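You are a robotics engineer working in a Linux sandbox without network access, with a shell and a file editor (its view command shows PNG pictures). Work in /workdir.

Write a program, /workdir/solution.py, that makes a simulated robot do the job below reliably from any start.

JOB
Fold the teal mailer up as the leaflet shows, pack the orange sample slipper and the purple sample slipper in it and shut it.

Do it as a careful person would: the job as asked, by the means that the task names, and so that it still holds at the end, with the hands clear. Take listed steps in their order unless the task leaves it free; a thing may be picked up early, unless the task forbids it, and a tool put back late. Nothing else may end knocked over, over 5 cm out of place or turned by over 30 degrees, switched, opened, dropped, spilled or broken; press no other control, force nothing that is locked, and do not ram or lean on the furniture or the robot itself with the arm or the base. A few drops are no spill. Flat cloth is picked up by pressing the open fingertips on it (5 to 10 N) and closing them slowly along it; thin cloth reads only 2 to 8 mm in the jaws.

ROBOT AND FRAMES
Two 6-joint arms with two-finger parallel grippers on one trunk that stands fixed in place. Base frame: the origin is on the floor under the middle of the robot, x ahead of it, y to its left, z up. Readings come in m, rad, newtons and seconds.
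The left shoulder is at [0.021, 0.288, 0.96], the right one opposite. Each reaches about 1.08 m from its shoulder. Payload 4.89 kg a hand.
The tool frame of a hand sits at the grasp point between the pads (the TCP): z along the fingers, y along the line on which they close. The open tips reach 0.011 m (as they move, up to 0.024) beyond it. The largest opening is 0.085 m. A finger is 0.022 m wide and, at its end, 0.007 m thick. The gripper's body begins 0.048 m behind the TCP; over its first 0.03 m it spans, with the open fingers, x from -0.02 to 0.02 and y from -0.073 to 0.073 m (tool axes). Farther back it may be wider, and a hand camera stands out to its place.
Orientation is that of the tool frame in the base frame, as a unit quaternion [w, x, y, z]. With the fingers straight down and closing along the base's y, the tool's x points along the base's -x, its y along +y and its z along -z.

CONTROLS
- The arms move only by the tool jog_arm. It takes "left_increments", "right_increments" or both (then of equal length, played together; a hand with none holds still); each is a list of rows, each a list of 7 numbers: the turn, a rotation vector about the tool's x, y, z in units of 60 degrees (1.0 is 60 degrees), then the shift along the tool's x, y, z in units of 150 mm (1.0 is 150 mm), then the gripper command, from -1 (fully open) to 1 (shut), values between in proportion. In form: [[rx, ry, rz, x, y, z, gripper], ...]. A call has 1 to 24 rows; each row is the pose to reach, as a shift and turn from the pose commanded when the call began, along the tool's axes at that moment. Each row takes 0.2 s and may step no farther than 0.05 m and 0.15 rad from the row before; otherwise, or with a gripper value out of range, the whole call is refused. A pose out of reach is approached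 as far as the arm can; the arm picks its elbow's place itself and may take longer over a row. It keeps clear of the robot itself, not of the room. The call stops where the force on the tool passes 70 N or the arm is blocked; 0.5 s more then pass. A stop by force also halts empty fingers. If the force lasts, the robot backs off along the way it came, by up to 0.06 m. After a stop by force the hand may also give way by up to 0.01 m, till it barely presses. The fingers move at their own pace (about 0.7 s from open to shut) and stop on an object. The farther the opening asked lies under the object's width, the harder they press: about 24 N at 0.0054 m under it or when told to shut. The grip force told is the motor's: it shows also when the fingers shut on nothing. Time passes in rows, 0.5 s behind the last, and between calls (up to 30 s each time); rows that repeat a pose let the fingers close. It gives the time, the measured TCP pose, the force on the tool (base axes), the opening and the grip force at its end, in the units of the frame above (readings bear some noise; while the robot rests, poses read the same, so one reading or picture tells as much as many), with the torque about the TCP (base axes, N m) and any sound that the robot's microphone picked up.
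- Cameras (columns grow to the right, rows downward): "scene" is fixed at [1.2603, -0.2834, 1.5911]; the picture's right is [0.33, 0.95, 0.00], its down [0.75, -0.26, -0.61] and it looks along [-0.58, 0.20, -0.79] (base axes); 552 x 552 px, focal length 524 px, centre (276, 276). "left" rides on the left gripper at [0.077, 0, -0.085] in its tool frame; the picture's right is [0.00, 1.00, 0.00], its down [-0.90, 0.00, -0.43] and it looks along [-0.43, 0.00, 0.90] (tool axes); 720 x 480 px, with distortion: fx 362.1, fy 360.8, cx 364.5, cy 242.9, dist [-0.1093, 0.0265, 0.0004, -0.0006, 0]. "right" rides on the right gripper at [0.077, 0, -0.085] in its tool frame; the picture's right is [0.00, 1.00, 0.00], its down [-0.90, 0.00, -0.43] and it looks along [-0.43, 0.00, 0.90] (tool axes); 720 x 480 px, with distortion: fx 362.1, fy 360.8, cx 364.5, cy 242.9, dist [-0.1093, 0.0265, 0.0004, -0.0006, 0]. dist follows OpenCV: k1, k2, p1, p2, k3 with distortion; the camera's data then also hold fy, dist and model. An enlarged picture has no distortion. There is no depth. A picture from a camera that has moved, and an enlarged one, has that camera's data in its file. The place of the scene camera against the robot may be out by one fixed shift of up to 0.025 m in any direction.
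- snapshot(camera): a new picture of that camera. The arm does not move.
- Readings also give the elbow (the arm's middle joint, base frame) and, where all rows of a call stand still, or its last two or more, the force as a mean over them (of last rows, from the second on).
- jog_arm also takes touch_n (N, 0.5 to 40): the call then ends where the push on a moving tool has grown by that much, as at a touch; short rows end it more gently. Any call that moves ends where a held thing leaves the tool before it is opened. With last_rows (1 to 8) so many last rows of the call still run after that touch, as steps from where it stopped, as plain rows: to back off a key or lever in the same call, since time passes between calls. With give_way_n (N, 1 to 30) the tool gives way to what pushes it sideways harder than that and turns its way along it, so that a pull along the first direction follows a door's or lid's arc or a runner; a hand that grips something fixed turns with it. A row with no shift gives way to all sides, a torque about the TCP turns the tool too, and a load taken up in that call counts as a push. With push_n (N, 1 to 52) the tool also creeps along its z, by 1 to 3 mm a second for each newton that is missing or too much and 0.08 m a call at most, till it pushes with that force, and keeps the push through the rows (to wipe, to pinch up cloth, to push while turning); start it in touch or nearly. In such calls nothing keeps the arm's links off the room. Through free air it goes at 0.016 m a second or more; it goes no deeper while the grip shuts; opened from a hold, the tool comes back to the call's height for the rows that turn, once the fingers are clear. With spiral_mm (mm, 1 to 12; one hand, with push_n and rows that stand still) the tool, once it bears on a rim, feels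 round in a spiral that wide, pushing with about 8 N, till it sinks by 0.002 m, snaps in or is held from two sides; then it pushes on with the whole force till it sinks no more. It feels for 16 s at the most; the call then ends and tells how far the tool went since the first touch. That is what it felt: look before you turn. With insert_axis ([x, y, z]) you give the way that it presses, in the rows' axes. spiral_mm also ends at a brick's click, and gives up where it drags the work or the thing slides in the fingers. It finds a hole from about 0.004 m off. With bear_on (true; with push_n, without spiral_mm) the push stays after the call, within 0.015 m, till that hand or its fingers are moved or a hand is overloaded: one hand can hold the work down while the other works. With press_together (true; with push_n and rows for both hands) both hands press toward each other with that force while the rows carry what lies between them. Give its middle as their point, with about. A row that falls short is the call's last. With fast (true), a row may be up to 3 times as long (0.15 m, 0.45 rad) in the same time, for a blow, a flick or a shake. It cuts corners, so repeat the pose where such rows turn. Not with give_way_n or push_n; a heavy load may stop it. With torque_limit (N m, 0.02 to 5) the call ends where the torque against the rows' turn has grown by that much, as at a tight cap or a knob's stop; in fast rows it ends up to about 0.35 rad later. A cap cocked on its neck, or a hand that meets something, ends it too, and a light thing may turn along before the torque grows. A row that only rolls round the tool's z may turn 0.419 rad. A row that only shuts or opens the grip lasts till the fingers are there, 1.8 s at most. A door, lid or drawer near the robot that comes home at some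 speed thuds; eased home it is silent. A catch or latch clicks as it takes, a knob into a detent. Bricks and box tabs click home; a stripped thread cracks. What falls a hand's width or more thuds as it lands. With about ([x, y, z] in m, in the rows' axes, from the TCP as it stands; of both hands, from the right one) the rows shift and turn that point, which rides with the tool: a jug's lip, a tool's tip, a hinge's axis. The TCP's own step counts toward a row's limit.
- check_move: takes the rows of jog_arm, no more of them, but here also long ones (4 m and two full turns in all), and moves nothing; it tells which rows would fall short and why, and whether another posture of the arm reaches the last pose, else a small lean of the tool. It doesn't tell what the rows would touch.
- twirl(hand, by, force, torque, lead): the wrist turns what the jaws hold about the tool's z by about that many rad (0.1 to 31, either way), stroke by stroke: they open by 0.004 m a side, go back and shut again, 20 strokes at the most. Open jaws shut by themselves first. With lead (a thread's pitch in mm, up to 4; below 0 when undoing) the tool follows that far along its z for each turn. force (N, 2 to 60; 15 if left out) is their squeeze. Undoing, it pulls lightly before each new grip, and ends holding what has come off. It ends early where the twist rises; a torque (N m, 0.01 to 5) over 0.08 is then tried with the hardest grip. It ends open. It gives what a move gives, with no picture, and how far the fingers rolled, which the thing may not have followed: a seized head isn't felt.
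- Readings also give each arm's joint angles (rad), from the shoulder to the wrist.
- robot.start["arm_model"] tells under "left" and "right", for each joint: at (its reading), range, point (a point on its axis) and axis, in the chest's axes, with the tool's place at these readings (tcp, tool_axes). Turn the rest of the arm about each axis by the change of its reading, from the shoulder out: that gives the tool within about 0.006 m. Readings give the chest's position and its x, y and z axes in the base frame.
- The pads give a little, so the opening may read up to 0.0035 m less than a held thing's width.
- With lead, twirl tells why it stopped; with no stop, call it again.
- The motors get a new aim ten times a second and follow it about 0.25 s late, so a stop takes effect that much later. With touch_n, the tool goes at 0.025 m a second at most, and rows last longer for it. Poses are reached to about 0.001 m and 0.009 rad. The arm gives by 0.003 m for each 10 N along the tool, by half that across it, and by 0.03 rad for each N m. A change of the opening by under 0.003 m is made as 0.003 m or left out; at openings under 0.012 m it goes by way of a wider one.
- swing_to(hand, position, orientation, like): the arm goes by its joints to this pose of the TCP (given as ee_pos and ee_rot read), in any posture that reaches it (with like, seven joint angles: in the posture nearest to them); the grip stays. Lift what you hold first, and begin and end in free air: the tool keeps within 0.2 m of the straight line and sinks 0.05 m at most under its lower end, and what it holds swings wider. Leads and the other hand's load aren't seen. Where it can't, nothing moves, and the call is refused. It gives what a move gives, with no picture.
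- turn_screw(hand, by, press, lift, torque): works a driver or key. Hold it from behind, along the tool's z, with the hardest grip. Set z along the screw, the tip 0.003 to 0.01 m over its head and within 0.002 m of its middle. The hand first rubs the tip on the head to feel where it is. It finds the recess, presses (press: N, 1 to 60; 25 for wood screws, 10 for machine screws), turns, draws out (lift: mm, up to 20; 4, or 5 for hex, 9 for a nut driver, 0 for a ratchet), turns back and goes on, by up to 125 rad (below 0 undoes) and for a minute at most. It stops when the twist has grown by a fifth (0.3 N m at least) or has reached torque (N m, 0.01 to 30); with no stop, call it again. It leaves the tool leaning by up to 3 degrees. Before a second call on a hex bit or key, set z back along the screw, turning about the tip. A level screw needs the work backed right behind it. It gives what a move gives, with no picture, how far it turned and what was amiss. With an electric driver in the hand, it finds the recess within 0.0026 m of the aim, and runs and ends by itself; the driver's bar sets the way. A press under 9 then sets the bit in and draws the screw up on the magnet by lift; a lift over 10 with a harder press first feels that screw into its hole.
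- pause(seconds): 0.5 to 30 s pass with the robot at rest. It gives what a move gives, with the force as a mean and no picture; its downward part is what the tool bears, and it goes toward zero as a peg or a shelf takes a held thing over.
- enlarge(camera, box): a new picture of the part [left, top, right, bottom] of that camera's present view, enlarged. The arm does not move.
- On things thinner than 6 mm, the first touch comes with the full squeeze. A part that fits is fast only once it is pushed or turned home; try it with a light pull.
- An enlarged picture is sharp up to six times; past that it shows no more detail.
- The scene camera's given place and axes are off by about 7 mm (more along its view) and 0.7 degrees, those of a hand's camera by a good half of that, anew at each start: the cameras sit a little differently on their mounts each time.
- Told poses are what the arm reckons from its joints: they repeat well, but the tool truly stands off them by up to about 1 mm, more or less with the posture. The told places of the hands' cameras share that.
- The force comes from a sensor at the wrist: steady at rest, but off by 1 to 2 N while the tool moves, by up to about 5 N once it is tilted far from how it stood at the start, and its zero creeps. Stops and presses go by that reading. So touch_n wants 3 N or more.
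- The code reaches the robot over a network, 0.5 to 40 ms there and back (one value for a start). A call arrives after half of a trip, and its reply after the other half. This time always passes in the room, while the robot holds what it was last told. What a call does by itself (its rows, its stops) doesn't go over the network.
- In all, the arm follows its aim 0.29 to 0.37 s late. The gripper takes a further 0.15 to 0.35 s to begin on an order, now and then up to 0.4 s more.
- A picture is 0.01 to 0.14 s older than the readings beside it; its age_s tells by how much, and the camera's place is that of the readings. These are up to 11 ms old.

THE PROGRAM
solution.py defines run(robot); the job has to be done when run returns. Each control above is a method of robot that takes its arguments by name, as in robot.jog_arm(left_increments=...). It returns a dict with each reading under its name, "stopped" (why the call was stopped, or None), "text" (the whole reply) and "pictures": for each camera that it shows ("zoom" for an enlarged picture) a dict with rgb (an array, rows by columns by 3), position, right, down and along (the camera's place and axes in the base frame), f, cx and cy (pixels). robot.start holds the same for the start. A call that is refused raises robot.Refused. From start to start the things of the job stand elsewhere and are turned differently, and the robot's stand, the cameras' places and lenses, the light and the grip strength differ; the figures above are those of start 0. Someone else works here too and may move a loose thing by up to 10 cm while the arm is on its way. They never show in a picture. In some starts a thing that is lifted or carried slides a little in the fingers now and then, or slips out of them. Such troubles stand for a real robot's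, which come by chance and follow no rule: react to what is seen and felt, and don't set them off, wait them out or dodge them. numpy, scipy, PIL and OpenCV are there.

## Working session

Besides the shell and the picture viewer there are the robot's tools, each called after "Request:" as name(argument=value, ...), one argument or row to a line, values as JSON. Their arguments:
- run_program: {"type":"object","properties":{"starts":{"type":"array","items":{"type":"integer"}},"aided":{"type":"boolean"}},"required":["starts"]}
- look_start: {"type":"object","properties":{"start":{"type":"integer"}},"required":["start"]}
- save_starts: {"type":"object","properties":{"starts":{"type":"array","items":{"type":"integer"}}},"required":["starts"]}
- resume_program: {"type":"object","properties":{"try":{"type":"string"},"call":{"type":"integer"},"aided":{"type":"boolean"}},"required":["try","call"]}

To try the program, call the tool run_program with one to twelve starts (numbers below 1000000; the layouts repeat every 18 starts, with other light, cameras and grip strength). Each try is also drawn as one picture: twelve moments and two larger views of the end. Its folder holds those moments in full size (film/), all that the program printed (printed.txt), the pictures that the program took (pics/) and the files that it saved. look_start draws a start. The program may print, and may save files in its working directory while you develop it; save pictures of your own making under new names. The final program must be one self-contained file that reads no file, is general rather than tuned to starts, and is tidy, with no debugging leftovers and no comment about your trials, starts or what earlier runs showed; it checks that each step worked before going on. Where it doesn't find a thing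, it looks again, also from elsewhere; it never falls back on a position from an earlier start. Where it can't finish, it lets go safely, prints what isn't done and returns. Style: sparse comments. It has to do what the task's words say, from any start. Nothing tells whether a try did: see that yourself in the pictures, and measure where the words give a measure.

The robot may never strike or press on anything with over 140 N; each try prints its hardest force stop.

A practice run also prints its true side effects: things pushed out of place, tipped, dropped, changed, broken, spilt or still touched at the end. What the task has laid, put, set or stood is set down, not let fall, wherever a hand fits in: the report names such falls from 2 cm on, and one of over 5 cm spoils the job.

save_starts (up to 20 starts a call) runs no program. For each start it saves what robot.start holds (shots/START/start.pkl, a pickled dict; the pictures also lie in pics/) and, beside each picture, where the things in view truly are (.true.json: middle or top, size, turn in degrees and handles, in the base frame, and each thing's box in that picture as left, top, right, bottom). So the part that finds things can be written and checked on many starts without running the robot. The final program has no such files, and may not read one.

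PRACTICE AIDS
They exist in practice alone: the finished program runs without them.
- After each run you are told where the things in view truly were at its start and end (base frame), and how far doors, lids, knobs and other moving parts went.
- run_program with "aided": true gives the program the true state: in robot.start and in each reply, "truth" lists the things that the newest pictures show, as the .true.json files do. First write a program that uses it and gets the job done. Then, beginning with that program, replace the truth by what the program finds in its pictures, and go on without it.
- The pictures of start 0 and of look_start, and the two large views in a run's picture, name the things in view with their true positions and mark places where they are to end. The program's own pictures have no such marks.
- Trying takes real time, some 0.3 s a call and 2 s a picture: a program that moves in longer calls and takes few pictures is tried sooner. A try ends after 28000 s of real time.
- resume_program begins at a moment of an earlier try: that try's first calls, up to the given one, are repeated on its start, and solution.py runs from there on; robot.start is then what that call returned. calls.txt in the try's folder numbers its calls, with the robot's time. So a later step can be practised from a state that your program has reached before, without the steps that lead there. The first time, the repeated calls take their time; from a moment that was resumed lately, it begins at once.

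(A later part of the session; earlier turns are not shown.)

Request:
run_program(
  starts=[160,161,162,164,165,167,188,199],
  aided=true,
)

```text
start 160: the program ran to its end; ended at 731 s after 421 calls; force stops 0; side effects: none; picture: runs/083_start160/film.png
truly, at the start (base frame, m): teal mailer middle [0.693, -0.048, 0.741], turned 56.0 degrees; orange sample slipper middle [0.363, 0.027, 0.761], turned -125.0 degrees; teal mailer inside top [0.69, -0.046, 0.743], turned 56.0 degrees; purple sample slipper middle [0.947, -0.03, 0.761], turned -10.0 degrees; teal mailer left front ear middle [0.703, -0.209, 0.741], turned to -0.0 degrees (shut 90.0, open 0.0); teal mailer left wall top middle [0.598, -0.188, 0.741], turned to 0.0 degrees (shut 90.0, open 0.0); teal mailer left inner wall middle [0.578, -0.217, 0.741], turned to 0.0 degrees (shut 90.0, open 0.0); teal mailer left outer wall middle [0.618, -0.159, 0.741], turned to 0.0 degrees (shut 90.0, open 0.0); teal mailer front wall middle [0.776, -0.104, 0.741], turned to 0.0 degrees (shut 90.0, open 0.0); teal mailer right lid wing middle [0.592, 0.158, 0.741], turned to 0.0 degrees (shut 90.0, open 0.0); teal mailer left back ear middle [0.54, -0.098, 0.741], turned to 0.0 degrees (shut 90.0, open 0.0); mailer leaflet middle [0.765, 0.386, 0.873], turned -3.0 degrees; teal mailer right back ear middle [0.683, 0.113, 0.741], turned to 0.0 degrees (shut 90.0, open 0.0); teal mailer lid middle [0.529, 0.063, 0.741], turned to -0.0 degrees (shut 90.0, open 0.0); teal mailer tuck flap middle [0.451, 0.117, 0.741], turned to 0.0 degrees (shut 90.0, open 0.0); teal mailer back wall middle [0.61, 0.008, 0.741], turned to -0.0 degrees (shut 90.0, open 0.0)
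truly, at the end (base frame, m): teal mailer middle [0.475, -0.076, 0.741], turned -99.0 degrees; teal mailer right wall top middle [0.46, -0.173, 0.806], turned to 91.9 degrees (shut 90.0, open 0.0); teal mailer left wall top middle [0.491, 0.02, 0.806], turned to 91.8 degrees (shut 90.0, open 0.0); teal mailer right lid wing middle [0.461, -0.164, 0.78], turned to 91.0 degrees (shut 90.0, open 0.0); teal mailer left lid wing middle [0.489, 0.012, 0.78], turned to 91.0 degrees (shut 90.0, open 0.0); teal mailer right outer wall middle [0.459, -0.176, 0.774], turned to 89.6 degrees (shut 90.0, open 0.0); teal mailer right inner wall middle [0.461, -0.169, 0.774], turned to 87.5 degrees (shut 90.0, open 0.0); teal mailer left outer wall middle [0.491, 0.023, 0.774], turned to 89.6 degrees (shut 90.0, open 0.0); teal mailer left inner wall middle [0.49, 0.016, 0.774], turned to 87.6 degrees (shut 90.0, open 0.0); teal mailer lid middle [0.476, -0.077, 0.804], turned to 91.1 degrees (shut 90.0, open 0.0); teal mailer right back ear middle [0.496, -0.179, 0.772], turned to 89.6 degrees (shut 90.0, open 0.0); teal mailer front wall middle [0.408, -0.066, 0.774], turned to 89.3 degrees (shut 90.0, open 0.0); teal mailer tuck flap middle [0.411, -0.066, 0.773], turned to 88.5 degrees (shut 90.0, open 0.0); teal mailer back wall middle [0.541, -0.087, 0.774], turned to 90.9 degrees (shut 90.0, open 0.0)
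truly, parts that move: teal mailer left front ear turns from 90 (shut) to 0 (open) degrees: -0 at the start, -78.9 to 167.7 on the way, 89.6 at the end; teal mailer left wall top turns from 90 (shut) to 0 (open) degrees: 0 at the start, 0 to 98.7 on the way, 91.8 at the end; teal mailer left inner wall turns from 90 (shut) to 0 (open) degrees: 0 at the start, 0 to 108.7 on the way, 87.6 at the end; teal mailer left outer wall turns from 90 (shut) to 0 (open) degrees: 0 at the start, -0.1 to 90.4 on the way, 89.6 at the end; teal mailer front wall turns from 90 (shut) to 0 (open) degrees: 0 at the start, 0 to 162.1 on the way, 89.3 at the end; teal mailer right lid wing turns from 90 (shut) to 0 (open) degrees: 0 at the start, 0 to 172 on the way, 91 at the end; teal mailer left back ear turns from 90 (shut) to 0 (open) degrees: 0 at the start, -72.9 to 167.7 on the way, 89.6 at the end; teal mailer right back ear turns from 90 (shut) to 0 (open) degrees: 0 at the start, -72.9 to 166.6 on the way, 89.6 at the end
done

start 161: the program ran to its end; ended at 839 s after 468 calls; force stops 0; side effects: none; picture: runs/083_start161/film.png
truly, at the start (base frame, m): teal mailer middle [0.802, -0.006, 0.741], turned 41.0 degrees; orange sample slipper middle [0.399, -0.01, 0.761], turned -145.0 degrees; teal mailer inside top [0.799, -0.002, 0.743], turned 41.0 degrees; purple sample slipper middle [1.039, -0.029, 0.761], turned -7.0 degrees; teal mailer tuck flap middle [0.61, 0.216, 0.741], turned to -0.0 degrees (shut 90.0, open 0.0); teal mailer lid middle [0.672, 0.145, 0.741], turned to 0.0 degrees (shut 90.0, open 0.0); teal mailer left lid wing middle [0.585, 0.071, 0.741], turned to 0.0 degrees (shut 90.0, open 0.0); teal mailer left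 inner wall middle [0.647, -0.139, 0.741], turned to 0.0 degrees (shut 90.0, open 0.0); teal mailer right lid wing middle [0.757, 0.22, 0.741], turned to 0.0 degrees (shut 90.0, open 0.0); teal mailer left wall top middle [0.673, -0.116, 0.741], turned to 0.0 degrees (shut 90.0, open 0.0); mailer leaflet middle [0.718, 0.473, 0.873], turned 1.0 degrees; teal mailer left front ear middle [0.769, -0.164, 0.741], turned to -0.0 degrees (shut 90.0, open 0.0); teal mailer back wall middle [0.736, 0.07, 0.741], turned to -0.0 degrees (shut 90.0, open 0.0); teal mailer left outer wall middle [0.701, -0.093, 0.741], turned to 0.0 degrees (shut 90.0, open 0.0); teal mailer left back ear middle [0.64, -0.015, 0.741], turned to 0.0 degrees (shut 90.0, open 0.0); teal mailer right back ear middle [0.834, 0.153, 0.741], turned to 0.0 degrees (shut 90.0, open 0.0)
truly, at the end (base frame, m): teal mailer middle [0.273, 0.0, 0.741], turned -90.0 degrees; orange sample slipper middle [0.306, 0.015, 0.764], turned -178.0 degrees; purple sample slipper middle [0.24, -0.008, 0.764], turned 0.0 degrees; teal mailer tuck flap middle [0.308, 0.0, 0.964], turned to 1.3 degrees (shut 90.0, open 0.0); teal mailer right lid wing middle [0.302, -0.089, 0.868], turned to 90.8 degrees (shut 90.0, open 0.0); teal mailer left lid wing middle [0.303, 0.089, 0.868], turned to 91.0 degrees (shut 90.0, open 0.0); teal mailer lid middle [0.327, 0.0, 0.871], turned to 9.9 degrees (shut 90.0, open 0.0); teal mailer right wall top middle [0.273, -0.098, 0.806], turned to 91.3 degrees (shut 90.0, open 0.0); teal mailer left wall top middle [0.274, 0.098, 0.806], turned to 91.0 degrees (shut 90.0, open 0.0); teal mailer right outer wall middle [0.273, -0.101, 0.774], turned to 89.6 degrees (shut 90.0, open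 0.0); teal mailer left outer wall middle [0.274, 0.101, 0.774], turned to 89.6 degrees (shut 90.0, open 0.0); teal mailer right inner wall middle [0.273, -0.094, 0.774], turned to 88.0 degrees (shut 90.0, open 0.0); teal mailer right back ear middle [0.309, -0.098, 0.772], turned to 89.6 degrees (shut 90.0, open 0.0); teal mailer left inner wall middle [0.274, 0.094, 0.774], turned to 88.4 degrees (shut 90.0, open 0.0); teal mailer right front ear middle [0.236, -0.097, 0.772], turned to 89.6 degrees (shut 90.0, open 0.0); teal mailer left front ear middle [0.238, 0.098, 0.772], turned to 89.6 degrees (shut 90.0, open 0.0)
truly, parts that move: teal mailer tuck flap turns from 90 (shut) to 0 (open) degrees: -0 at the start, -0 to 2.5 on the way, 1.3 at the end; teal mailer lid turns from 90 (shut) to 0 (open) degrees: 0 at the start, -12.2 to 24.7 on the way, 9.9 at the end; teal mailer left lid wing turns from 90 (shut) to 0 (open) degrees: 0 at the start, 0 to 172 on the way, 91 at the end; teal mailer left inner wall turns from 90 (shut) to 0 (open) degrees: 0 at the start, 0 to 111 on the way, 88.4 at the end; teal mailer right lid wing turns from 90 (shut) to 0 (open) degrees: 0 at the start, 0 to 172 on the way, 90.8 at the end; teal mailer left wall top turns from 90 (shut) to 0 (open) degrees: 0 at the start, 0 to 98.9 on the way, 91 at the end; teal mailer left front ear turns from 90 (shut) to 0 (open) degrees: -0 at the start, -78.9 to 168.9 on the way, 89.6 at the end; teal mailer back wall turns from 90 (shut) to 0 (open) degrees: -0 at the start, -0 to 162 on the way, 91.2 at the end
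done

start 162: the program ran to its end; ended at 876 s after 483 calls; force stops 0; side effects: none; picture: runs/083_start162/film.png
truly, at the start (base frame, m): teal mailer middle [0.65, -0.1, 0.741], turned -15.0 degrees; orange sample slipper middle [0.401, 0.082, 0.761], turned -14.0 degrees; teal mailer inside top [0.651, -0.096, 0.743], turned -15.0 degrees; purple sample slipper middle [1.005, -0.209, 0.761], turned -27.0 degrees; mailer leaflet middle [0.7, 0.367, 0.873], turned -6.0 degrees; teal mailer left lid wing middle [0.592, 0.123, 0.741], turned to 0.0 degrees (shut 90.0, open 0.0); teal mailer lid middle [0.701, 0.092, 0.741], turned to -0.0 degrees (shut 90.0, open 0.0); teal mailer tuck flap middle [0.726, 0.184, 0.741], turned to -0.0 degrees (shut 90.0, open 0.0); teal mailer back wall middle [0.676, -0.003, 0.741], turned to -0.0 degrees (shut 90.0, open 0.0); teal mailer left back ear middle [0.552, 0.029, 0.741], turned to 0.0 degrees (shut 90.0, open 0.0); teal mailer right lid wing middle [0.812, 0.064, 0.741], turned to 0.0 degrees (shut 90.0, open 0.0); teal mailer right front ear middle [0.748, -0.228, 0.741], turned to -0.0 degrees (shut 90.0, open 0.0); teal mailer front wall middle [0.624, -0.196, 0.741], turned to 0.0 degrees (shut 90.0, open 0.0); teal mailer right back ear middle [0.799, -0.037, 0.741], turned to 0.0 degrees (shut 90.0, open 0.0); teal mailer left outer wall middle [0.521, -0.065, 0.741], turned to 0.0 degrees (shut 90.0, open 0.0); teal mailer left wall top middle [0.486, -0.056, 0.741], turned to 0.0 degrees (shut 90.0, open 0.0)
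truly, at the end (base frame, m): teal mailer middle [0.248, -0.049, 0.741], turned -100.0 degrees; orange sample slipper middle [0.285, -0.043, 0.764], turned 172.0 degrees; teal mailer inside top [0.252, -0.05, 0.743], turned -100.0 degrees; purple sample slipper middle [0.214, -0.05, 0.764], turned -10.0 degrees; teal mailer tuck flap middle [0.302, -0.059, 0.967], turned to 1.4 degrees (shut 90.0, open 0.0); teal mailer left lid wing middle [0.301, 0.032, 0.872], turned to 90.8 degrees (shut 90.0, open 0.0); teal mailer right lid wing middle [0.269, -0.144, 0.872], turned to 91.0 degrees (shut 90.0, open 0.0); teal mailer lid middle [0.309, -0.061, 0.872], turned to 2.7 degrees (shut 90.0, open 0.0); teal mailer left wall top middle [0.266, 0.047, 0.806], turned to 91.6 degrees (shut 90.0, open 0.0); teal mailer right wall top middle [0.23, -0.145, 0.806], turned to 92.5 degrees (shut 90.0, open 0.0); teal mailer left outer wall middle [0.266, 0.05, 0.774], turned to 89.6 degrees (shut 90.0, open 0.0); teal mailer left inner wall middle [0.265, 0.043, 0.774], turned to 87.8 degrees (shut 90.0, open 0.0); teal mailer right back ear middle [0.266, -0.152, 0.772], turned to 89.6 degrees (shut 90.0, open 0.0); teal mailer right outer wall middle [0.23, -0.149, 0.774], turned to 89.6 degrees (shut 90.0, open 0.0); teal mailer right inner wall middle [0.231, -0.142, 0.774], turned to 86.9 degrees (shut 90.0, open 0.0); teal mailer right front ear middle [0.194, -0.139, 0.772], turned to 89.6 degrees (shut 90.0, open 0.0)
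truly, parts that move: teal mailer left lid wing turns from 90 (shut) to 0 (open) degrees: 0 at the start, 0 to 172 on the way, 90.8 at the end; teal mailer lid turns from 90 (shut) to 0 (open) degrees: -0 at the start, -11.5 to 14.9 on the way, 2.7 at the end; teal mailer tuck flap turns from 90 (shut) to 0 (open) degrees: -0 at the start, -0 to 4.1 on the way, 1.4 at the end; teal mailer back wall turns from 90 (shut) to 0 (open) degrees: -0 at the start, -0 to 161.6 on the way, 91.1 at the end; teal mailer left back ear turns from 90 (shut) to 0 (open) degrees: 0 at the start, -71.3 to 165.7 on the way, 89.6 at the end; teal mailer right lid wing turns from 90 (shut) to 0 (open) degrees: 0 at the start, 0 to 172 on the way, 91 at the end; teal mailer right front ear turns from 90 (shut) to 0 (open) degrees: -0 at the start, -78.9 to 168.9 on the way, 89.6 at the end; teal mailer front wall turns from 90 (shut) to 0 (open) degrees: 0 at the start, 0 to 162.1 on the way, 90.6 at the end
packing the slippers: the slipper is not in the fingers
packing the slippers: the slipper is not in the fingers
shutting the lid: the left hand has no room at its goal
shutting the lid: the left hand has no room at its goal
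shutting the lid: the left hand has no room at its goal
shutting the lid: the left hand has no room at its goal
['shutting the lid']

start 164: the program ran to its end; ended at 771 s after 435 calls; force stops 0; side effects: none; picture: runs/083_start164/film.png
truly, at the start (base frame, m): teal mailer middle [0.733, 0.081, 0.741], turned 28.0 degrees; orange sample slipper middle [0.35, 0.03, 0.761], turned 21.0 degrees; teal mailer inside top [0.731, 0.084, 0.743], turned 28.0 degrees; purple sample slipper middle [1.052, 0.111, 0.761], turned 29.0 degrees; mailer leaflet middle [0.745, 0.487, 0.873], turned -5.0 degrees; teal mailer right lid wing middle [0.74, 0.311, 0.741], turned to 0.0 degrees (shut 90.0, open 0.0); teal mailer lid middle [0.64, 0.256, 0.741], turned to -0.0 degrees (shut 90.0, open 0.0); teal mailer tuck flap middle [0.595, 0.339, 0.741], turned to -0.0 degrees (shut 90.0, open 0.0); teal mailer right back ear middle [0.8, 0.228, 0.741], turned to 0.0 degrees (shut 90.0, open 0.0); teal mailer left front ear middle [0.667, -0.067, 0.741], turned to -0.0 degrees (shut 90.0, open 0.0); teal mailer back wall middle [0.686, 0.169, 0.741], turned to -0.0 degrees (shut 90.0, open 0.0); teal mailer left inner wall middle [0.553, -0.016, 0.741], turned to 0.0 degrees (shut 90.0, open 0.0); teal mailer left wall top middle [0.584, 0.001, 0.741], turned to 0.0 degrees (shut 90.0, open 0.0); teal mailer right outer wall middle [0.851, 0.144, 0.741], turned to 0.0 degrees (shut 90.0, open 0.0); teal mailer left lid wing middle [0.539, 0.203, 0.741], turned to 0.0 degrees (shut 90.0, open 0.0); teal mailer left outer wall middle [0.615, 0.018, 0.741], turned to 0.0 degrees (shut 90.0, open 0.0)
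truly, at the end (base frame, m): teal mailer middle [0.49, 0.009, 0.741], turned -89.0 degrees; teal mailer left wall top middle [0.488, 0.107, 0.806], turned to 90.9 degrees (shut 90.0, open 0.0); teal mailer right wall top middle [0.491, -0.089, 0.806], turned to 93.2 degrees (shut 90.0, open 0.0); teal mailer left lid wing middle [0.488, 0.098, 0.78], turned to 91.1 degrees (shut 90.0, open 0.0); teal mailer right lid wing middle [0.491, -0.08, 0.78], turned to 91.3 degrees (shut 90.0, open 0.0); teal mailer left outer wall middle [0.488, 0.11, 0.774], turned to 89.6 degrees (shut 90.0, open 0.0); teal mailer right outer wall middle [0.491, -0.092, 0.774], turned to 89.6 degrees (shut 90.0, open 0.0); teal mailer left inner wall middle [0.488, 0.103, 0.774], turned to 88.4 degrees (shut 90.0, open 0.0); teal mailer right inner wall middle [0.491, -0.085, 0.774], turned to 86.1 degrees (shut 90.0, open 0.0); teal mailer lid middle [0.49, 0.009, 0.804], turned to 91.0 degrees (shut 90.0, open 0.0); teal mailer right back ear middle [0.528, -0.088, 0.772], turned to 89.6 degrees (shut 90.0, open 0.0); teal mailer front wall middle [0.422, 0.008, 0.774], turned to 89.3 degrees (shut 90.0, open 0.0); teal mailer tuck flap middle [0.425, 0.008, 0.773], turned to 88.6 degrees (shut 90.0, open 0.0); teal mailer back wall middle [0.557, 0.01, 0.774], turned to 91.0 degrees (shut 90.0, open 0.0)
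truly, parts that move: teal mailer right lid wing turns from 90 (shut) to 0 (open) degrees: 0 at the start, 0 to 172 on the way, 91.3 at the end; teal mailer lid turns from 90 (shut) to 0 (open) degrees: -0 at the start, -11.1 to 91.1 on the way, 91 at the end; teal mailer tuck flap turns from 90 (shut) to 0 (open) degrees: -0 at the start, -0 to 113.3 on the way, 88.6 at the end; teal mailer right back ear turns from 90 (shut) to 0 (open) degrees: 0 at the start, -70.4 to 166.2 on the way, 89.6 at the end; teal mailer left front ear turns from 90 (shut) to 0 (open) degrees: -0 at the start, -78.9 to 169.5 on the way, 89.6 at the end; teal mailer back wall turns from 90 (shut) to 0 (open) degrees: -0 at the start, -0 to 161.4 on the way, 91 at the end; teal mailer left inner wall turns from 90 (shut) to 0 (open) degrees: 0 at the start, 0 to 110.8 on the way, 88.4 at the end; teal mailer left wall top turns from 90 (shut) to 0 (open) degrees: 0 at the start, 0 to 99.5 on the way, 90.9 at the end
packing the slippers: the slipper has been moved
done

start 165: the program ran to its end; ended at 815 s after 465 calls; force stops 0; side effects: none; picture: runs/083_start165/film.png
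truly, at the start (base frame, m): teal mailer middle [0.785, 0.005, 0.741], turned 67.0 degrees; orange sample slipper middle [0.351, -0.039, 0.761], turned -25.0 degrees; teal mailer inside top [0.782, 0.006, 0.743], turned 67.0 degrees; purple sample slipper middle [1.021, 0.041, 0.761], turned -147.0 degrees; teal mailer right lid wing middle [0.644, 0.187, 0.741], turned to 0.0 degrees (shut 90.0, open 0.0); teal mailer right back ear middle [0.743, 0.161, 0.741], turned to 0.0 degrees (shut 90.0, open 0.0); mailer leaflet middle [0.714, 0.454, 0.873], turned 2.0 degrees; teal mailer left inner wall middle [0.707, -0.184, 0.741], turned to -0.0 degrees (shut 90.0, open 0.0); teal mailer lid middle [0.602, 0.081, 0.741], turned to 0.0 degrees (shut 90.0, open 0.0); teal mailer back wall middle [0.693, 0.043, 0.741], turned to -0.0 degrees (shut 90.0, open 0.0); teal mailer tuck flap middle [0.514, 0.117, 0.741], turned to -0.0 degrees (shut 90.0, open 0.0); teal mailer left wall top middle [0.72, -0.152, 0.741], turned to -0.0 degrees (shut 90.0, open 0.0); teal mailer right wall top middle [0.85, 0.161, 0.741], turned to 0.0 degrees (shut 90.0, open 0.0); teal mailer right outer wall middle [0.836, 0.128, 0.741], turned to 0.0 degrees (shut 90.0, open 0.0); teal mailer right inner wall middle [0.864, 0.194, 0.741], turned to 0.0 degrees (shut 90.0, open 0.0); teal mailer left outer wall middle [0.734, -0.119, 0.741], turned to -0.0 degrees (shut 90.0, open 0.0)
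truly, at the end (base frame, m): teal mailer middle [0.505, -0.007, 0.741], turned -99.0 degrees; teal mailer right wall top middle [0.49, -0.103, 0.806], turned to 91.5 degrees (shut 90.0, open 0.0); teal mailer left wall top middle [0.521, 0.09, 0.806], turned to 91.9 degrees (shut 90.0, open 0.0); teal mailer right lid wing middle [0.491, -0.095, 0.78], turned to 90.0 degrees (shut 90.0, open 0.0); teal mailer right outer wall middle [0.489, -0.106, 0.774], turned to 89.6 degrees (shut 90.0, open 0.0); teal mailer left lid wing middle [0.52, 0.082, 0.78], turned to 90.3 degrees (shut 90.0, open 0.0); teal mailer right inner wall middle [0.49, -0.099, 0.774], turned to 87.9 degrees (shut 90.0, open 0.0); teal mailer lid middle [0.506, -0.007, 0.804], turned to 91.1 degrees (shut 90.0, open 0.0); teal mailer left outer wall middle [0.521, 0.093, 0.774], turned to 89.6 degrees (shut 90.0, open 0.0); teal mailer left inner wall middle [0.52, 0.086, 0.774], turned to 87.4 degrees (shut 90.0, open 0.0); teal mailer right back ear middle [0.526, -0.109, 0.772], turned to 89.6 degrees (shut 90.0, open 0.0); teal mailer front wall middle [0.438, 0.004, 0.774], turned to 89.3 degrees (shut 90.0, open 0.0); teal mailer tuck flap middle [0.441, 0.004, 0.773], turned to 88.5 degrees (shut 90.0, open 0.0); teal mailer back wall middle [0.572, -0.017, 0.774], turned to 90.9 degrees (shut 90.0, open 0.0)
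truly, parts that move: teal mailer right lid wing turns from 90 (shut) to 0 (open) degrees: 0 at the start, 0 to 171.9 on the way, 90 at the end; teal mailer right back ear turns from 90 (shut) to 0 (open) degrees: 0 at the start, -64.8 to 164 on the way, 89.6 at the end; teal mailer left inner wall turns from 90 (shut) to 0 (open) degrees: -0 at the start, -0 to 107.5 on the way, 87.4 at the end; teal mailer lid turns from 90 (shut) to 0 (open) degrees: 0 at the start, -9.6 to 91.1 on the way, 91.1 at the end; teal mailer back wall turns from 90 (shut) to 0 (open) degrees: -0 at the start, -0 to 160.2 on the way, 90.9 at the end; teal mailer tuck flap turns from 90 (shut) to 0 (open) degrees: -0 at the start, -0 to 114.1 on the way, 88.5 at the end; teal mailer left wall top turns from 90 (shut) to 0 (open) degrees: -0 at the start, -0 to 99.5 on the way, 91.9 at the end; teal mailer right wall top turns from 90 (shut) to 0 (open) degrees: 0 at the start, -0.3 to 98.9 on the way, 91.5 at the end
packing the slippers: a move was stopped (stopped in row 2 (right hand): the held thing left the tool; the commanded pose is now the measured one)
done

start 167: the program ran to its end; ended at 778 s after 436 calls; force stops 0; side effects: none; picture: runs/083_start167/film.png
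truly, at the start (base frame, m): teal mailer middle [0.745, 0.02, 0.741], turned -24.0 degrees; orange sample slipper middle [0.413, 0.005, 0.761], turned -38.0 degrees; teal mailer inside top [0.747, 0.024, 0.743], turned -24.0 degrees; purple sample slipper middle [1.035, 0.072, 0.761], turned -174.0 degrees; teal mailer left lid wing middle [0.72, 0.249, 0.741], turned to 0.0 degrees (shut 90.0, open 0.0); teal mailer left back ear middle [0.667, 0.162, 0.741], turned to 0.0 degrees (shut 90.0, open 0.0); teal mailer left inner wall middle [0.557, 0.102, 0.741], turned to 0.0 degrees (shut 90.0, open 0.0); mailer leaflet middle [0.748, 0.515, 0.873], turned 0.0 degrees; teal mailer left wall top middle [0.59, 0.088, 0.741], turned to 0.0 degrees (shut 90.0, open 0.0); teal mailer left outer wall middle [0.623, 0.073, 0.741], turned to 0.0 degrees (shut 90.0, open 0.0); teal mailer left front ear middle [0.588, -0.019, 0.741], turned to -0.0 degrees (shut 90.0, open 0.0); teal mailer front wall middle [0.705, -0.071, 0.741], turned to 0.0 degrees (shut 90.0, open 0.0); teal mailer lid middle [0.824, 0.202, 0.741], turned to -0.0 degrees (shut 90.0, open 0.0); teal mailer back wall middle [0.785, 0.112, 0.741], turned to -0.0 degrees (shut 90.0, open 0.0); teal mailer tuck flap middle [0.862, 0.289, 0.741], turned to -0.0 degrees (shut 90.0, open 0.0); teal mailer right front ear middle [0.823, -0.121, 0.741], turned to -0.0 degrees (shut 90.0, open 0.0)
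truly, at the end (base frame, m): teal mailer middle [0.496, 0.028, 0.741], turned -89.0 degrees; teal mailer right wall top middle [0.498, -0.069, 0.806], turned to 91.1 degrees (shut 90.0, open 0.0); teal mailer left wall top middle [0.494, 0.126, 0.806], turned to 90.8 degrees (shut 90.0, open 0.0); teal mailer right lid wing middle [0.497, -0.061, 0.78], turned to 91.0 degrees (shut 90.0, open 0.0); teal mailer left lid wing middle [0.494, 0.117, 0.78], turned to 91.2 degrees (shut 90.0, open 0.0); teal mailer right outer wall middle [0.498, -0.073, 0.774], turned to 89.6 degrees (shut 90.0, open 0.0); teal mailer right inner wall middle [0.498, -0.066, 0.774], turned to 88.3 degrees (shut 90.0, open 0.0); teal mailer left outer wall middle [0.494, 0.129, 0.774], turned to 89.6 degrees (shut 90.0, open 0.0); teal mailer left inner wall middle [0.494, 0.122, 0.774], turned to 88.6 degrees (shut 90.0, open 0.0); teal mailer lid middle [0.496, 0.028, 0.804], turned to 91.0 degrees (shut 90.0, open 0.0); teal mailer front wall middle [0.428, 0.027, 0.774], turned to 89.2 degrees (shut 90.0, open 0.0); teal mailer tuck flap middle [0.431, 0.027, 0.773], turned to 88.6 degrees (shut 90.0, open 0.0); teal mailer back wall middle [0.563, 0.03, 0.774], turned to 91.0 degrees (shut 90.0, open 0.0)
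truly, parts that move: teal mailer left lid wing turns from 90 (shut) to 0 (open) degrees: 0 at the start, 0 to 172 on the way, 91.2 at the end; teal mailer left back ear turns from 90 (shut) to 0 (open) degrees: 0 at the start, -71.9 to 166.8 on the way, 89.6 at the end; teal mailer left inner wall turns from 90 (shut) to 0 (open) degrees: 0 at the start, 0 to 110.8 on the way, 88.6 at the end; teal mailer left wall top turns from 90 (shut) to 0 (open) degrees: 0 at the start, 0 to 99.5 on the way, 90.8 at the end; teal mailer left outer wall turns from 90 (shut) to 0 (open) degrees: 0 at the start, -0.1 to 90.4 on the way, 89.6 at the end; teal mailer left front ear turns from 90 (shut) to 0 (open) degrees: -0 at the start, -78.9 to 169.4 on the way, 89.6 at the end; teal mailer front wall turns from 90 (shut) to 0 (open) degrees: 0 at the start, 0 to 162.2 on the way, 89.2 at the end; teal mailer lid turns from 90 (shut) to 0 (open) degrees: -0 at the start, -11.5 to 91 on the way, 91 at the end
done

start 188: the program ran to its end; ended at 840 s after 458 calls; force stops 0; side effects: none; picture: runs/083_start188/film.png
truly, at the start (base frame, m): teal mailer middle [0.709, -0.325, 0.741], turned -44.0 degrees; orange sample slipper middle [0.427, -0.06, 0.761], turned 153.0 degrees; teal mailer inside top [0.712, -0.322, 0.743], turned -44.0 degrees; purple sample slipper middle [0.908, -0.556, 0.761], turned -43.0 degrees; teal mailer left inner wall middle [0.561, -0.184, 0.741], turned to 0.0 degrees (shut 90.0, open 0.0); teal mailer left wall top middle [0.586, -0.208, 0.741], turned to 0.0 degrees (shut 90.0, open 0.0); teal mailer left back ear middle [0.684, -0.165, 0.741], turned to 0.0 degrees (shut 90.0, open 0.0); teal mailer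 left outer wall middle [0.612, -0.233, 0.741], turned to 0.0 degrees (shut 90.0, open 0.0); teal mailer left lid wing middle [0.764, -0.101, 0.741], turned to 0.0 degrees (shut 90.0, open 0.0); teal mailer left front ear middle [0.548, -0.308, 0.741], turned to -0.0 degrees (shut 90.0, open 0.0); teal mailer front wall middle [0.64, -0.397, 0.741], turned to 0.0 degrees (shut 90.0, open 0.0); teal mailer right front ear middle [0.733, -0.484, 0.741], turned to -0.0 degrees (shut 90.0, open 0.0); teal mailer back wall middle [0.778, -0.252, 0.741], turned to -0.0 degrees (shut 90.0, open 0.0)
truly, at the end (base frame, m): teal mailer middle [0.305, -0.041, 0.741], turned -91.0 degrees; orange sample slipper middle [0.34, -0.027, 0.764], turned -179.0 degrees; purple sample slipper middle [0.269, -0.031, 0.764], turned 178.0 degrees; teal mailer tuck flap middle [0.34, -0.042, 0.964], turned to 1.2 degrees (shut 90.0, open 0.0); teal mailer left lid wing middle [0.335, 0.047, 0.868], turned to 90.9 degrees (shut 90.0, open 0.0); teal mailer right lid wing middle [0.333, -0.131, 0.868], turned to 89.7 degrees (shut 90.0, open 0.0); teal mailer lid middle [0.358, -0.042, 0.871], turned to 9.9 degrees (shut 90.0, open 0.0); teal mailer left wall top middle [0.306, 0.056, 0.806], turned to 93.0 degrees (shut 90.0, open 0.0); teal mailer right wall top middle [0.304, -0.139, 0.806], turned to 91.7 degrees (shut 90.0, open 0.0); teal mailer left outer wall middle [0.306, 0.06, 0.774], turned to 89.6 degrees (shut 90.0, open 0.0); teal mailer left inner wall middle [0.306, 0.052, 0.774], turned to 86.4 degrees (shut 90.0, open 0.0); teal mailer right outer wall middle [0.304, -0.142, 0.774], turned to 89.6 degrees (shut 90.0, open 0.0); teal mailer right inner wall middle [0.304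, -0.135, 0.774], turned to 87.6 degrees (shut 90.0, open 0.0); teal mailer left front ear middle [0.269, 0.057, 0.773], turned to 89.6 degrees (shut 90.0, open 0.0); teal mailer right front ear middle [0.267, -0.139, 0.773], turned to 89.6 degrees (shut 90.0, open 0.0); teal mailer back wall middle [0.372, -0.042, 0.774], turned to 91.2 degrees (shut 90.0, open 0.0)
truly, parts that move: teal mailer left inner wall turns from 90 (shut) to 0 (open) degrees: 0 at the start, 0 to 109.2 on the way, 86.4 at the end; teal mailer left wall top turns from 90 (shut) to 0 (open) degrees: 0 at the start, 0 to 98.7 on the way, 93 at the end; teal mailer left back ear turns from 90 (shut) to 0 (open) degrees: 0 at the start, -71 to 167.4 on the way, 89.6 at the end; teal mailer left outer wall turns from 90 (shut) to 0 (open) degrees: 0 at the start, 0 to 90.4 on the way, 89.6 at the end; teal mailer left lid wing turns from 90 (shut) to 0 (open) degrees: 0 at the start, 0 to 172 on the way, 90.9 at the end; teal mailer left front ear turns from 90 (shut) to 0 (open) degrees: -0 at the start, -78.8 to 168.8 on the way, 89.6 at the end; teal mailer front wall turns from 90 (shut) to 0 (open) degrees: 0 at the start, 0 to 162.1 on the way, 90.4 at the end; teal mailer right front ear turns from 90 (shut) to 0 (open) degrees: -0 at the start, -78.8 to 168 on the way, 89.6 at the end
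done

start 199: the program ran to its end; ended at 929 s after 507 calls; force stops 0; side effects: none; picture: runs/083_start199/film.png
truly, at the start (base frame, m): teal mailer middle [0.662, -0.501, 0.741], turned -53.0 degrees; orange sample slipper middle [0.421, -0.221, 0.761], turned 97.0 degrees; teal mailer inside top [0.666, -0.498, 0.743], turned -53.0 degrees; purple sample slipper middle [0.932, -0.678, 0.761], turned 154.0 degrees; teal mailer left front ear middle [0.506, -0.459, 0.741], turned to -0.0 degrees (shut 90.0, open 0.0); teal mailer front wall middle [0.583, -0.561, 0.741], turned to 0.0 degrees (shut 90.0, open 0.0); teal mailer left outer wall middle [0.582, -0.394, 0.741], turned to 0.0 degrees (shut 90.0, open 0.0); teal mailer left wall top middle [0.56, -0.366, 0.741], turned to 0.0 degrees (shut 90.0, open 0.0); teal mailer right front ear middle [0.661, -0.662, 0.741], turned to -0.0 degrees (shut 90.0, open 0.0); teal mailer left inner wall middle [0.539, -0.338, 0.741], turned to 0.0 degrees (shut 90.0, open 0.0); mailer leaflet middle [0.909, -0.122, 0.873], turned -47.0 degrees; teal mailer right outer wall middle [0.743, -0.607, 0.741], turned to 0.0 degrees (shut 90.0, open 0.0); teal mailer left back ear middle [0.664, -0.339, 0.741], turned to 0.0 degrees (shut 90.0, open 0.0); teal mailer back wall middle [0.742, -0.44, 0.741], turned to -0.0 degrees (shut 90.0, open 0.0); teal mailer right wall top middle [0.765, -0.635, 0.741], turned to 0.0 degrees (shut 90.0, open 0.0); teal mailer left lid wing middle [0.753, -0.289, 0.741], turned to 0.0 degrees (shut 90.0, open 0.0)
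truly, at the end (base frame, m): teal mailer middle [0.494, -0.227, 0.741], turned -91.0 degrees; teal mailer left wall top middle [0.496, -0.129, 0.806], turned to 91.1 degrees (shut 90.0, open 0.0); teal mailer right wall top middle [0.492, -0.324, 0.806], turned to 93.5 degrees (shut 90.0, open 0.0); teal mailer left lid wing middle [0.495, -0.137, 0.78], turned to 89.1 degrees (shut 90.0, open 0.0); teal mailer right lid wing middle [0.492, -0.316, 0.78], turned to 90.8 degrees (shut 90.0, open 0.0); teal mailer left outer wall middle [0.496, -0.126, 0.774], turned to 89.6 degrees (shut 90.0, open 0.0); teal mailer left inner wall middle [0.496, -0.133, 0.774], turned to 88.3 degrees (shut 90.0, open 0.0); teal mailer right outer wall middle [0.492, -0.328, 0.774], turned to 89.6 degrees (shut 90.0, open 0.0); teal mailer right inner wall middle [0.492, -0.321, 0.774], turned to 85.9 degrees (shut 90.0, open 0.0); teal mailer lid middle [0.494, -0.227, 0.804], turned to 91.1 degrees (shut 90.0, open 0.0); teal mailer front wall middle [0.426, -0.225, 0.774], turned to 89.3 degrees (shut 90.0, open 0.0); teal mailer tuck flap middle [0.429, -0.225, 0.773], turned to 88.5 degrees (shut 90.0, open 0.0); teal mailer back wall middle [0.561, -0.228, 0.774], turned to 90.9 degrees (shut 90.0, open 0.0)
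truly, parts that move: teal mailer left front ear turns from 90 (shut) to 0 (open) degrees: -0 at the start, -78.9 to 168.5 on the way, 89.6 at the end; teal mailer front wall turns from 90 (shut) to 0 (open) degrees: 0 at the start, 0 to 162.2 on the way, 89.3 at the end; teal mailer left outer wall turns from 90 (shut) to 0 (open) degrees: 0 at the start, 0 to 90.4 on the way, 89.6 at the end; teal mailer left wall top turns from 90 (shut) to 0 (open) degrees: 0 at the start, 0 to 99 on the way, 91.1 at the end; teal mailer right front ear turns from 90 (shut) to 0 (open) degrees: -0 at the start, -78.9 to 169.5 on the way, 89.6 at the end; teal mailer left inner wall turns from 90 (shut) to 0 (open) degrees: 0 at the start, 0 to 109.2 on the way, 88.3 at the end; teal mailer right outer wall turns from 90 (shut) to 0 (open) degrees: 0 at the start, 0 to 90.4 on the way, 89.6 at the end; teal mailer left back ear turns from 90 (shut) to 0 (open) degrees: 0 at the start, -69.5 to 167.9 on the way, 89.6 at the end
packing the slippers: the slipper has been moved
packing the slippers: a move was stopped (stopped in row 24 (right hand): the held thing left the tool; the commanded pose is now the measured one)
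done
```

```bash
cd /workdir && cp dev/solution_075.py solution.py; for s in 161 188; do echo == $s; sed -n '/STEP shutting/,$p' runs/083_start$s/log.txt | sed -e 's/ \+/ /g' -e 's/\[ /[/g' -e 's/ [lr][fb]e[=:][0-9/]*//g' -e 's/ [lr][OTIW][=:][0-9/]*//g' -e 's/ tilt 0//' | grep -v "snapshot" | cut -c1-200 | head -48; done
```

```text
== 161
STEP shutting the lid at call 428
#429 travel<travel L[-7.3 83.7 36. ] f[-0.4 -1.3 -1.3] w0 B=89 | BOX [-1. -1.1 1.6] -0.2 
#432 view<views enlarge scene B=89 | BOX [-1. -1.1 1.6] -0.2
confirm36 sup 0.89/395 apart 2.4 true 1.9
#433 back_up<fold_tuck L[-7.6 71.4 35.7] f[-0.2 -0.8 -2.2] w0 B=89 | BOX [-0. -3.1 1.6] 0.8 
#434 travel<travel R[-0.4 81.6 262.7] f[0.5 -0.1 0.1] w0 B=89 | BOX [-0. -3.1 1.6] 0.8 
 MOVED teal mailer [473. -2. 741. -89.] -> [378. -2. 741. -90.]
 MOVED orange sample slipper [506. 14. 764. -177.] -> [412. 14. 764. -177.]
 MOVED purple sample slipper [445. -10. 764. 1.] -> [347. -9. 764. 0.]
#435 fold_tuck<shut_lid R[0.1 -30.1 179. ] f[0.7 0.2 0.5] w0 B=91 Lid=4 | BOX [-0.3 -98.1 1.6] -0.2 
 MOVED teal mailer [378. -2. 741. -90.] -> [355. -2. 741. -90.]
 MOVED orange sample slipper [412. 14. 764. -177.] -> [390. 14. 764. -177.]
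 MOVED purple sample slipper [347. -9. 764. 0.] -> [325. -9. 764. 0.]
#436 fold_tuck<shut_lid R[-0.1 -47.8 132.7] f[-0.1 0.1 0.3] w0 B=91 Lid=4 | BOX [-0.3 -121.1 1.6] -0.2 
#437 fold_tuck<shut_lid R[-0.3 1.7 267.7] f[0.5 -0.2 -0.5] w0 B=91 Lid=2 | BOX [-0.3 -121.1 1.6] -0.2 
#438 travel<travel R[-0.2 27.1 238.4] f[0.3 -0.1 1.4] w42 B=91 Lid=2 | BOX [-0.3 -121.1 1.6] -0.2 
#439 shut_lid<fold R[-0.4 26.9 228.1] f[0.3 0.2 1.4] w42 B=91 Lid=2 | BOX [-0.3 -121.1 1.6] -0.2 
#440 shut_lid<fold R[-0.3 8. 214.8] f[0.6 0.8 3.2] w42 B=91 Lid=8 Tk=2 | BOX [-0.3 -121.1 1.6] -0.2 
 MOVED teal mailer [355. -2. 741. -90.] -> [354. -2. 751. -90.] tilt 8
 MOVED orange sample slipper [390. 14. 764. -177.] -> [385. 14. 778. -177.] tilt 8
#441 shut_lid<fold R[-0.5 -7.3 196.2] f[0.5 0.7 2. ] w42 B=91 Lid=7 Tk=2 | BOX [-0.3 -122.1 11.6] -0.2 tilt 8 
#442 shut_lid<fold R[-0.5 -17. 176.9] f[0. 0.5 2.1] w42 B=91 Lid=8 Tk=2 | BOX [-0.3 -123.1 16.6] -0.2 tilt 13 
 MOVED teal mailer [353. -2. 756. -90.] -> [351. -2. 764. -90.] tilt 19
 MOVED orange sample slipper [382. 13. 785. -177.] -> [376. 13. 796. -177.] tilt 19
#443 shut_lid<fold R[0.1 -26.8 149.5] f[0.2 0.9 2.1] w42 B=91 Lid=8 | BOX [-0.4 -125.1 24.6] -0.2 tilt 19 
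 MOVED orange sample slipper [376. 13. 796. -177.] -> [370. 13. 804. -177.] tilt 24
#444 shut_lid<fold R[-0.3 -30.6 124.7] f[0.5 1.1 4.1] w42 B=91 Lid=11 | BOX [-0.4 -128.1 29.6] -0.2 tilt 24 
 MOVED teal mailer [348. -2. 769. -90.] -> [338. -1. 767. -90.] tilt 22
 MOVED orange sample slipper [370. 13. 804. -177.] -> [360. 14. 800. -177.] tilt 22
 MOVED purple sample slipper [311. -9. 777. 0.] -> [300. -9. 775. 0.] tilt 22
#445 shut_lid<fold R[-0.4 -31.6 107.6] f[-0.4 1.8 3.6] w42 B=91 Lid=16 | BOX [-1.4 -138.1 27.6] -0.2 tilt 22 
 MOVED teal mailer [338. -1. 767. -90.] -> [326. -1. 760. -89.] tilt 16
 MOVED orange sample slipper [360. 14. 800. -177.] -> [352. 15. 791. -177.] tilt 16
 MOVED purple sample slipper [300. -9. 775. 0.] -> [289. -9. 773. 0.] tilt 16
#446 shut_lid<fold R[-0.5 -34. 97.1] f[0.2 1.8 3. ] w42 B=91 Lid=22 | BOX [-1.4 -150.1 20.6] 0.8 tilt 16 
 MOVED teal mailer [326. -1. 760. -89.] -> [319. 0. 756. -89.] tilt 13
 MOVED orange sample slipper [352. 15. 791. -177.] -> [346. 15. 785. -177.] tilt 13
#447 shut_lid<fold R[-0.6 -36.1 90.8] f[0.2 1.6 2.5] w42 B=91 Lid=25 | BOX [-2.4 -157.1 16.6] 0.8 tilt 13 
 MOVED teal mailer [319. 0. 756. -89.] -> [288. 0. 744. -91.] tilt 3
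 MOVED orange sample slipper [346. 15. 785. -177.] -> [320. 14. 768. -178.] tilt 3
 MOVED purple sample slipper [282. -9. 771. 1.] -> [254. -8. 765. -1.] tilt 3
#448 shut_lid<fold R[0.1 -39.3 84.5] f[0.2 0.9 1.7] w42 B=91 Lid=16 | BOX [-2.5 -188.1 4.6] -1.2 tilt 3 
 MOVED teal mailer [288. 0. 744. -91.] -> [274. 0. 741. -90.]
 MOVED orange sample slipper [320. 14. 768. -178.] -> [306. 15. 764. -178.]
 MOVED purple sample slipper [254. -8. 765. -1.] -> [240. -8. 764. 0.]
#449 shut_lid<fold R[0.1 -52.8 84.2] f[-0.2 0.1 1.2] w60 B=91 Lid=11 | BOX [-2.6 -202.1 1.6] -0.2 
#450 shut_lid<fold R[-0.5 -63.6 84.5] f[0.4 0.1 0.3] w75 B=91 Lid=10 | BOX [-2.6 -203.1 1.6] -0.2 
#451 shut_lid<fold R[0.3 -68.8 81.1] f[0.3 0.2 -0.1] w80 B=91 Lid=10 | BOX [-2.6 -203.1 1.6] -0.2 
== 188
STEP shutting the lid at call 418
#419 travel<travel L[-8.2 82.5 35. ] f[-1. -0.2 1.8] w0 B=89 
#422 view<views enlarge scene B=89
confirm36 sup 0.86/473 apart 0.4 true 0.8
#423 back_up<fold_tuck L[-7.9 70.7 34.7] f[-0.9 -0.4 2.4] w0 B=89 | BOX [0.2 -4.3 1.9] 0.7 
#424 travel<travel R[0.3 81.8 261.9] f[0.6 0.3 0.2] w0 B=89 | BOX [0.2 -4.3 1.9] 0.7 
 MOVED teal mailer [503. -38. 741. -88.] -> [409. -40. 742. -88.]
 MOVED orange sample slipper [537. -22. 764. -176.] -> [444. -24. 764. -176.]
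 MOVED purple sample slipper [477. -30. 764. -178.] -> [379. -33. 764. -177.]
#425 fold_tuck<shut_lid R[-0.3 -30.3 177.8] f[0.2 0.3 1.2] w0 B=91 Lid=4 | BOX [0.1 -98.4 2.9] 0.7 
 MOVED teal mailer [409. -40. 742. -88.] -> [386. -41. 741. -89.]
 MOVED orange sample slipper [444. -24. 764. -176.] -> [421. -25. 764. -176.]
 MOVED purple sample slipper [379. -33. 764. -177.] -> [357. -33. 764. -178.]
#426 fold_tuck<shut_lid R[0. -47.8 131.9] f[-0.2 0.3 1.4] w0 B=91 Lid=4 | BOX [0.6 -121.4 1.9] -0.3 
#427 fold_tuck<shut_lid R[-0.4 2. 266.9] f[0.2 -0. -0.3] w0 B=91 Lid=2 | BOX [0.6 -121.4 1.9] -0.3 
#428 travel<travel R[0.1 26.4 236.7] f[-0.7 0. 1.1] w42 B=91 Lid=2 | BOX [0.6 -121.4 1.9] -0.3 
#429 shut_lid<fold R[0.1 26.6 227.2] f[-0.8 -0.3 1.2] w42 B=91 Lid=2 | BOX [0.6 -121.4 1.9] -0.3 
#430 shut_lid<fold R[0.6 8.3 213.7] f[-1.2 0.4 2.9] w42 B=91 Lid=9 Tk=2 | BOX [0.6 -121.4 1.9] -0.3 
 MOVED teal mailer [386. -41. 741. -89.] -> [385. -41. 751. -89.] tilt 8
 MOVED orange sample slipper [421. -25. 764. -176.] -> [417. -25. 778. -176.] tilt 8
#431 shut_lid<fold R[-0.2 -6.3 196.2] f[-0.8 0.4 1.5] w42 B=91 Lid=7 Tk=2 | BOX [0.6 -122.4 11.9] -0.3 tilt 8 
 MOVED orange sample slipper [417. -25. 778. -176.] -> [413. -25. 786. -176.] tilt 13
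#432 shut_lid<fold R[-0.2 -16.8 175.5] f[-0.4 0.6 2.2] w42 B=91 Lid=7 Tk=2 | BOX [0.5 -123.4 16.9] -0.3 tilt 13 
 MOVED orange sample slipper [413. -25. 786. -176.] -> [407. -25. 796. -176.] tilt 19
#433 shut_lid<fold R[0.2 -26.7 148.9] f[-0.5 0.6 2.4] w42 B=91 Lid=8 | BOX [0.5 -125.4 23.9] -0.3 tilt 19 
 MOVED orange sample slipper [407. -25. 796. -176.] -> [402. -25. 803. -176.] tilt 24
#434 shut_lid<fold R[-0.1 -30.3 124. ] f[-0.7 0.6 3.5] w43 B=91 Lid=11 | BOX [0.5 -127.4 29.9] -0.3 tilt 24 
 MOVED teal mailer [380. -41. 769. -89.] -> [367. -41. 764. -89.] tilt 20
 MOVED orange sample slipper [402. -25. 803. -176.] -> [392. -26. 796. -177.] tilt 20
 MOVED purple sample slipper [343. -34. 777. -178.] -> [330. -34. 774. -178.] tilt 20
#435 shut_lid<fold R[-0.3 -31.8 106.9] f[-1.4 1.7 3.3] w42 B=91 Lid=17 | BOX [0.2 -140.4 24.9] -0.3 tilt 20 
 MOVED teal mailer [367. -41. 764. -89.] -> [353. -40. 756. -89.] tilt 13
 MOVED orange sample slipper [392. -26. 796. -177.] -> [380. -24. 785. -177.] tilt 13
 MOVED purple sample slipper [330. -34. 774. -178.] -> [316. -31. 771. -179.] tilt 13
#436 shut_lid<fold R[0.1 -34.7 96. ] f[-1.3 1.1 1.9] w42 B=91 Lid=22 | BOX [-1.1 -154.3 16.9] -0.3 tilt 13 
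 MOVED teal mailer [353. -40. 756. -89.] -> [345. -38. 751. -89.] tilt 9
 MOVED orange sample slipper [380. -24. 785. -177.] -> [374. -23. 778. -178.] tilt 9
 MOVED purple sample slipper [316. -31. 771. -179.] -> [307. -29. 768. -179.] tilt 9
#437 shut_lid<fold R[-0. -36.1 90.1] f[-1.1 1.7 1.7] w42 B=91 Lid=24 | BOX [-3.3 -162.3 11.9] -0.3 tilt 9 
 MOVED teal mailer [345. -38. 751. -89.] -> [337. -39. 748. -89.] tilt 6
#438 shut_lid<fold R[0.7 -38.7 84.4] f[-1.7 0.6 1.2] w42 B=91 Lid=26 | BOX [-2.5 -170.3 8.9] -0.3 tilt 6 
 MOVED teal mailer [337. -39. 748. -89.] -> [305. -41. 742. -91.] tilt 1
 MOVED orange sample slipper [368. -24. 773. -178.] -> [340. -27. 764. -179.] tilt 1
 MOVED purple sample slipper [300. -29. 767. -180.] -> [269. -30. 764. 178.] tilt 1
#439 shut_lid<fold R[0.4 -53.3 83.7] f[-0.8 0.4 0.4] w60 B=91 Lid=11 | BOX [-1.2 -202.4 2.9] -2.3 tilt 1 
#440 shut_lid<fold R[0.4 -64.3 83.9] f[-0.2 0.1 0.4] w76 B=91 Lid=10 | BOX [-1.2 -202.4 1.9] -2.3 
#441 shut_lid<fold R[0.6 -69.2 80.3] f[-0.2 -0.1 0.5] w80 B=91 Lid=10 | BOX [-1.2 -202.4 1.9] -2.3 
#442 shut_lid<fold R[0.6 -69.9 66.7] f[0.1 0.1 0.9] w80 B=91 Lid=10 | BOX [-1.2 -202.4 1.9] -2.3 
```

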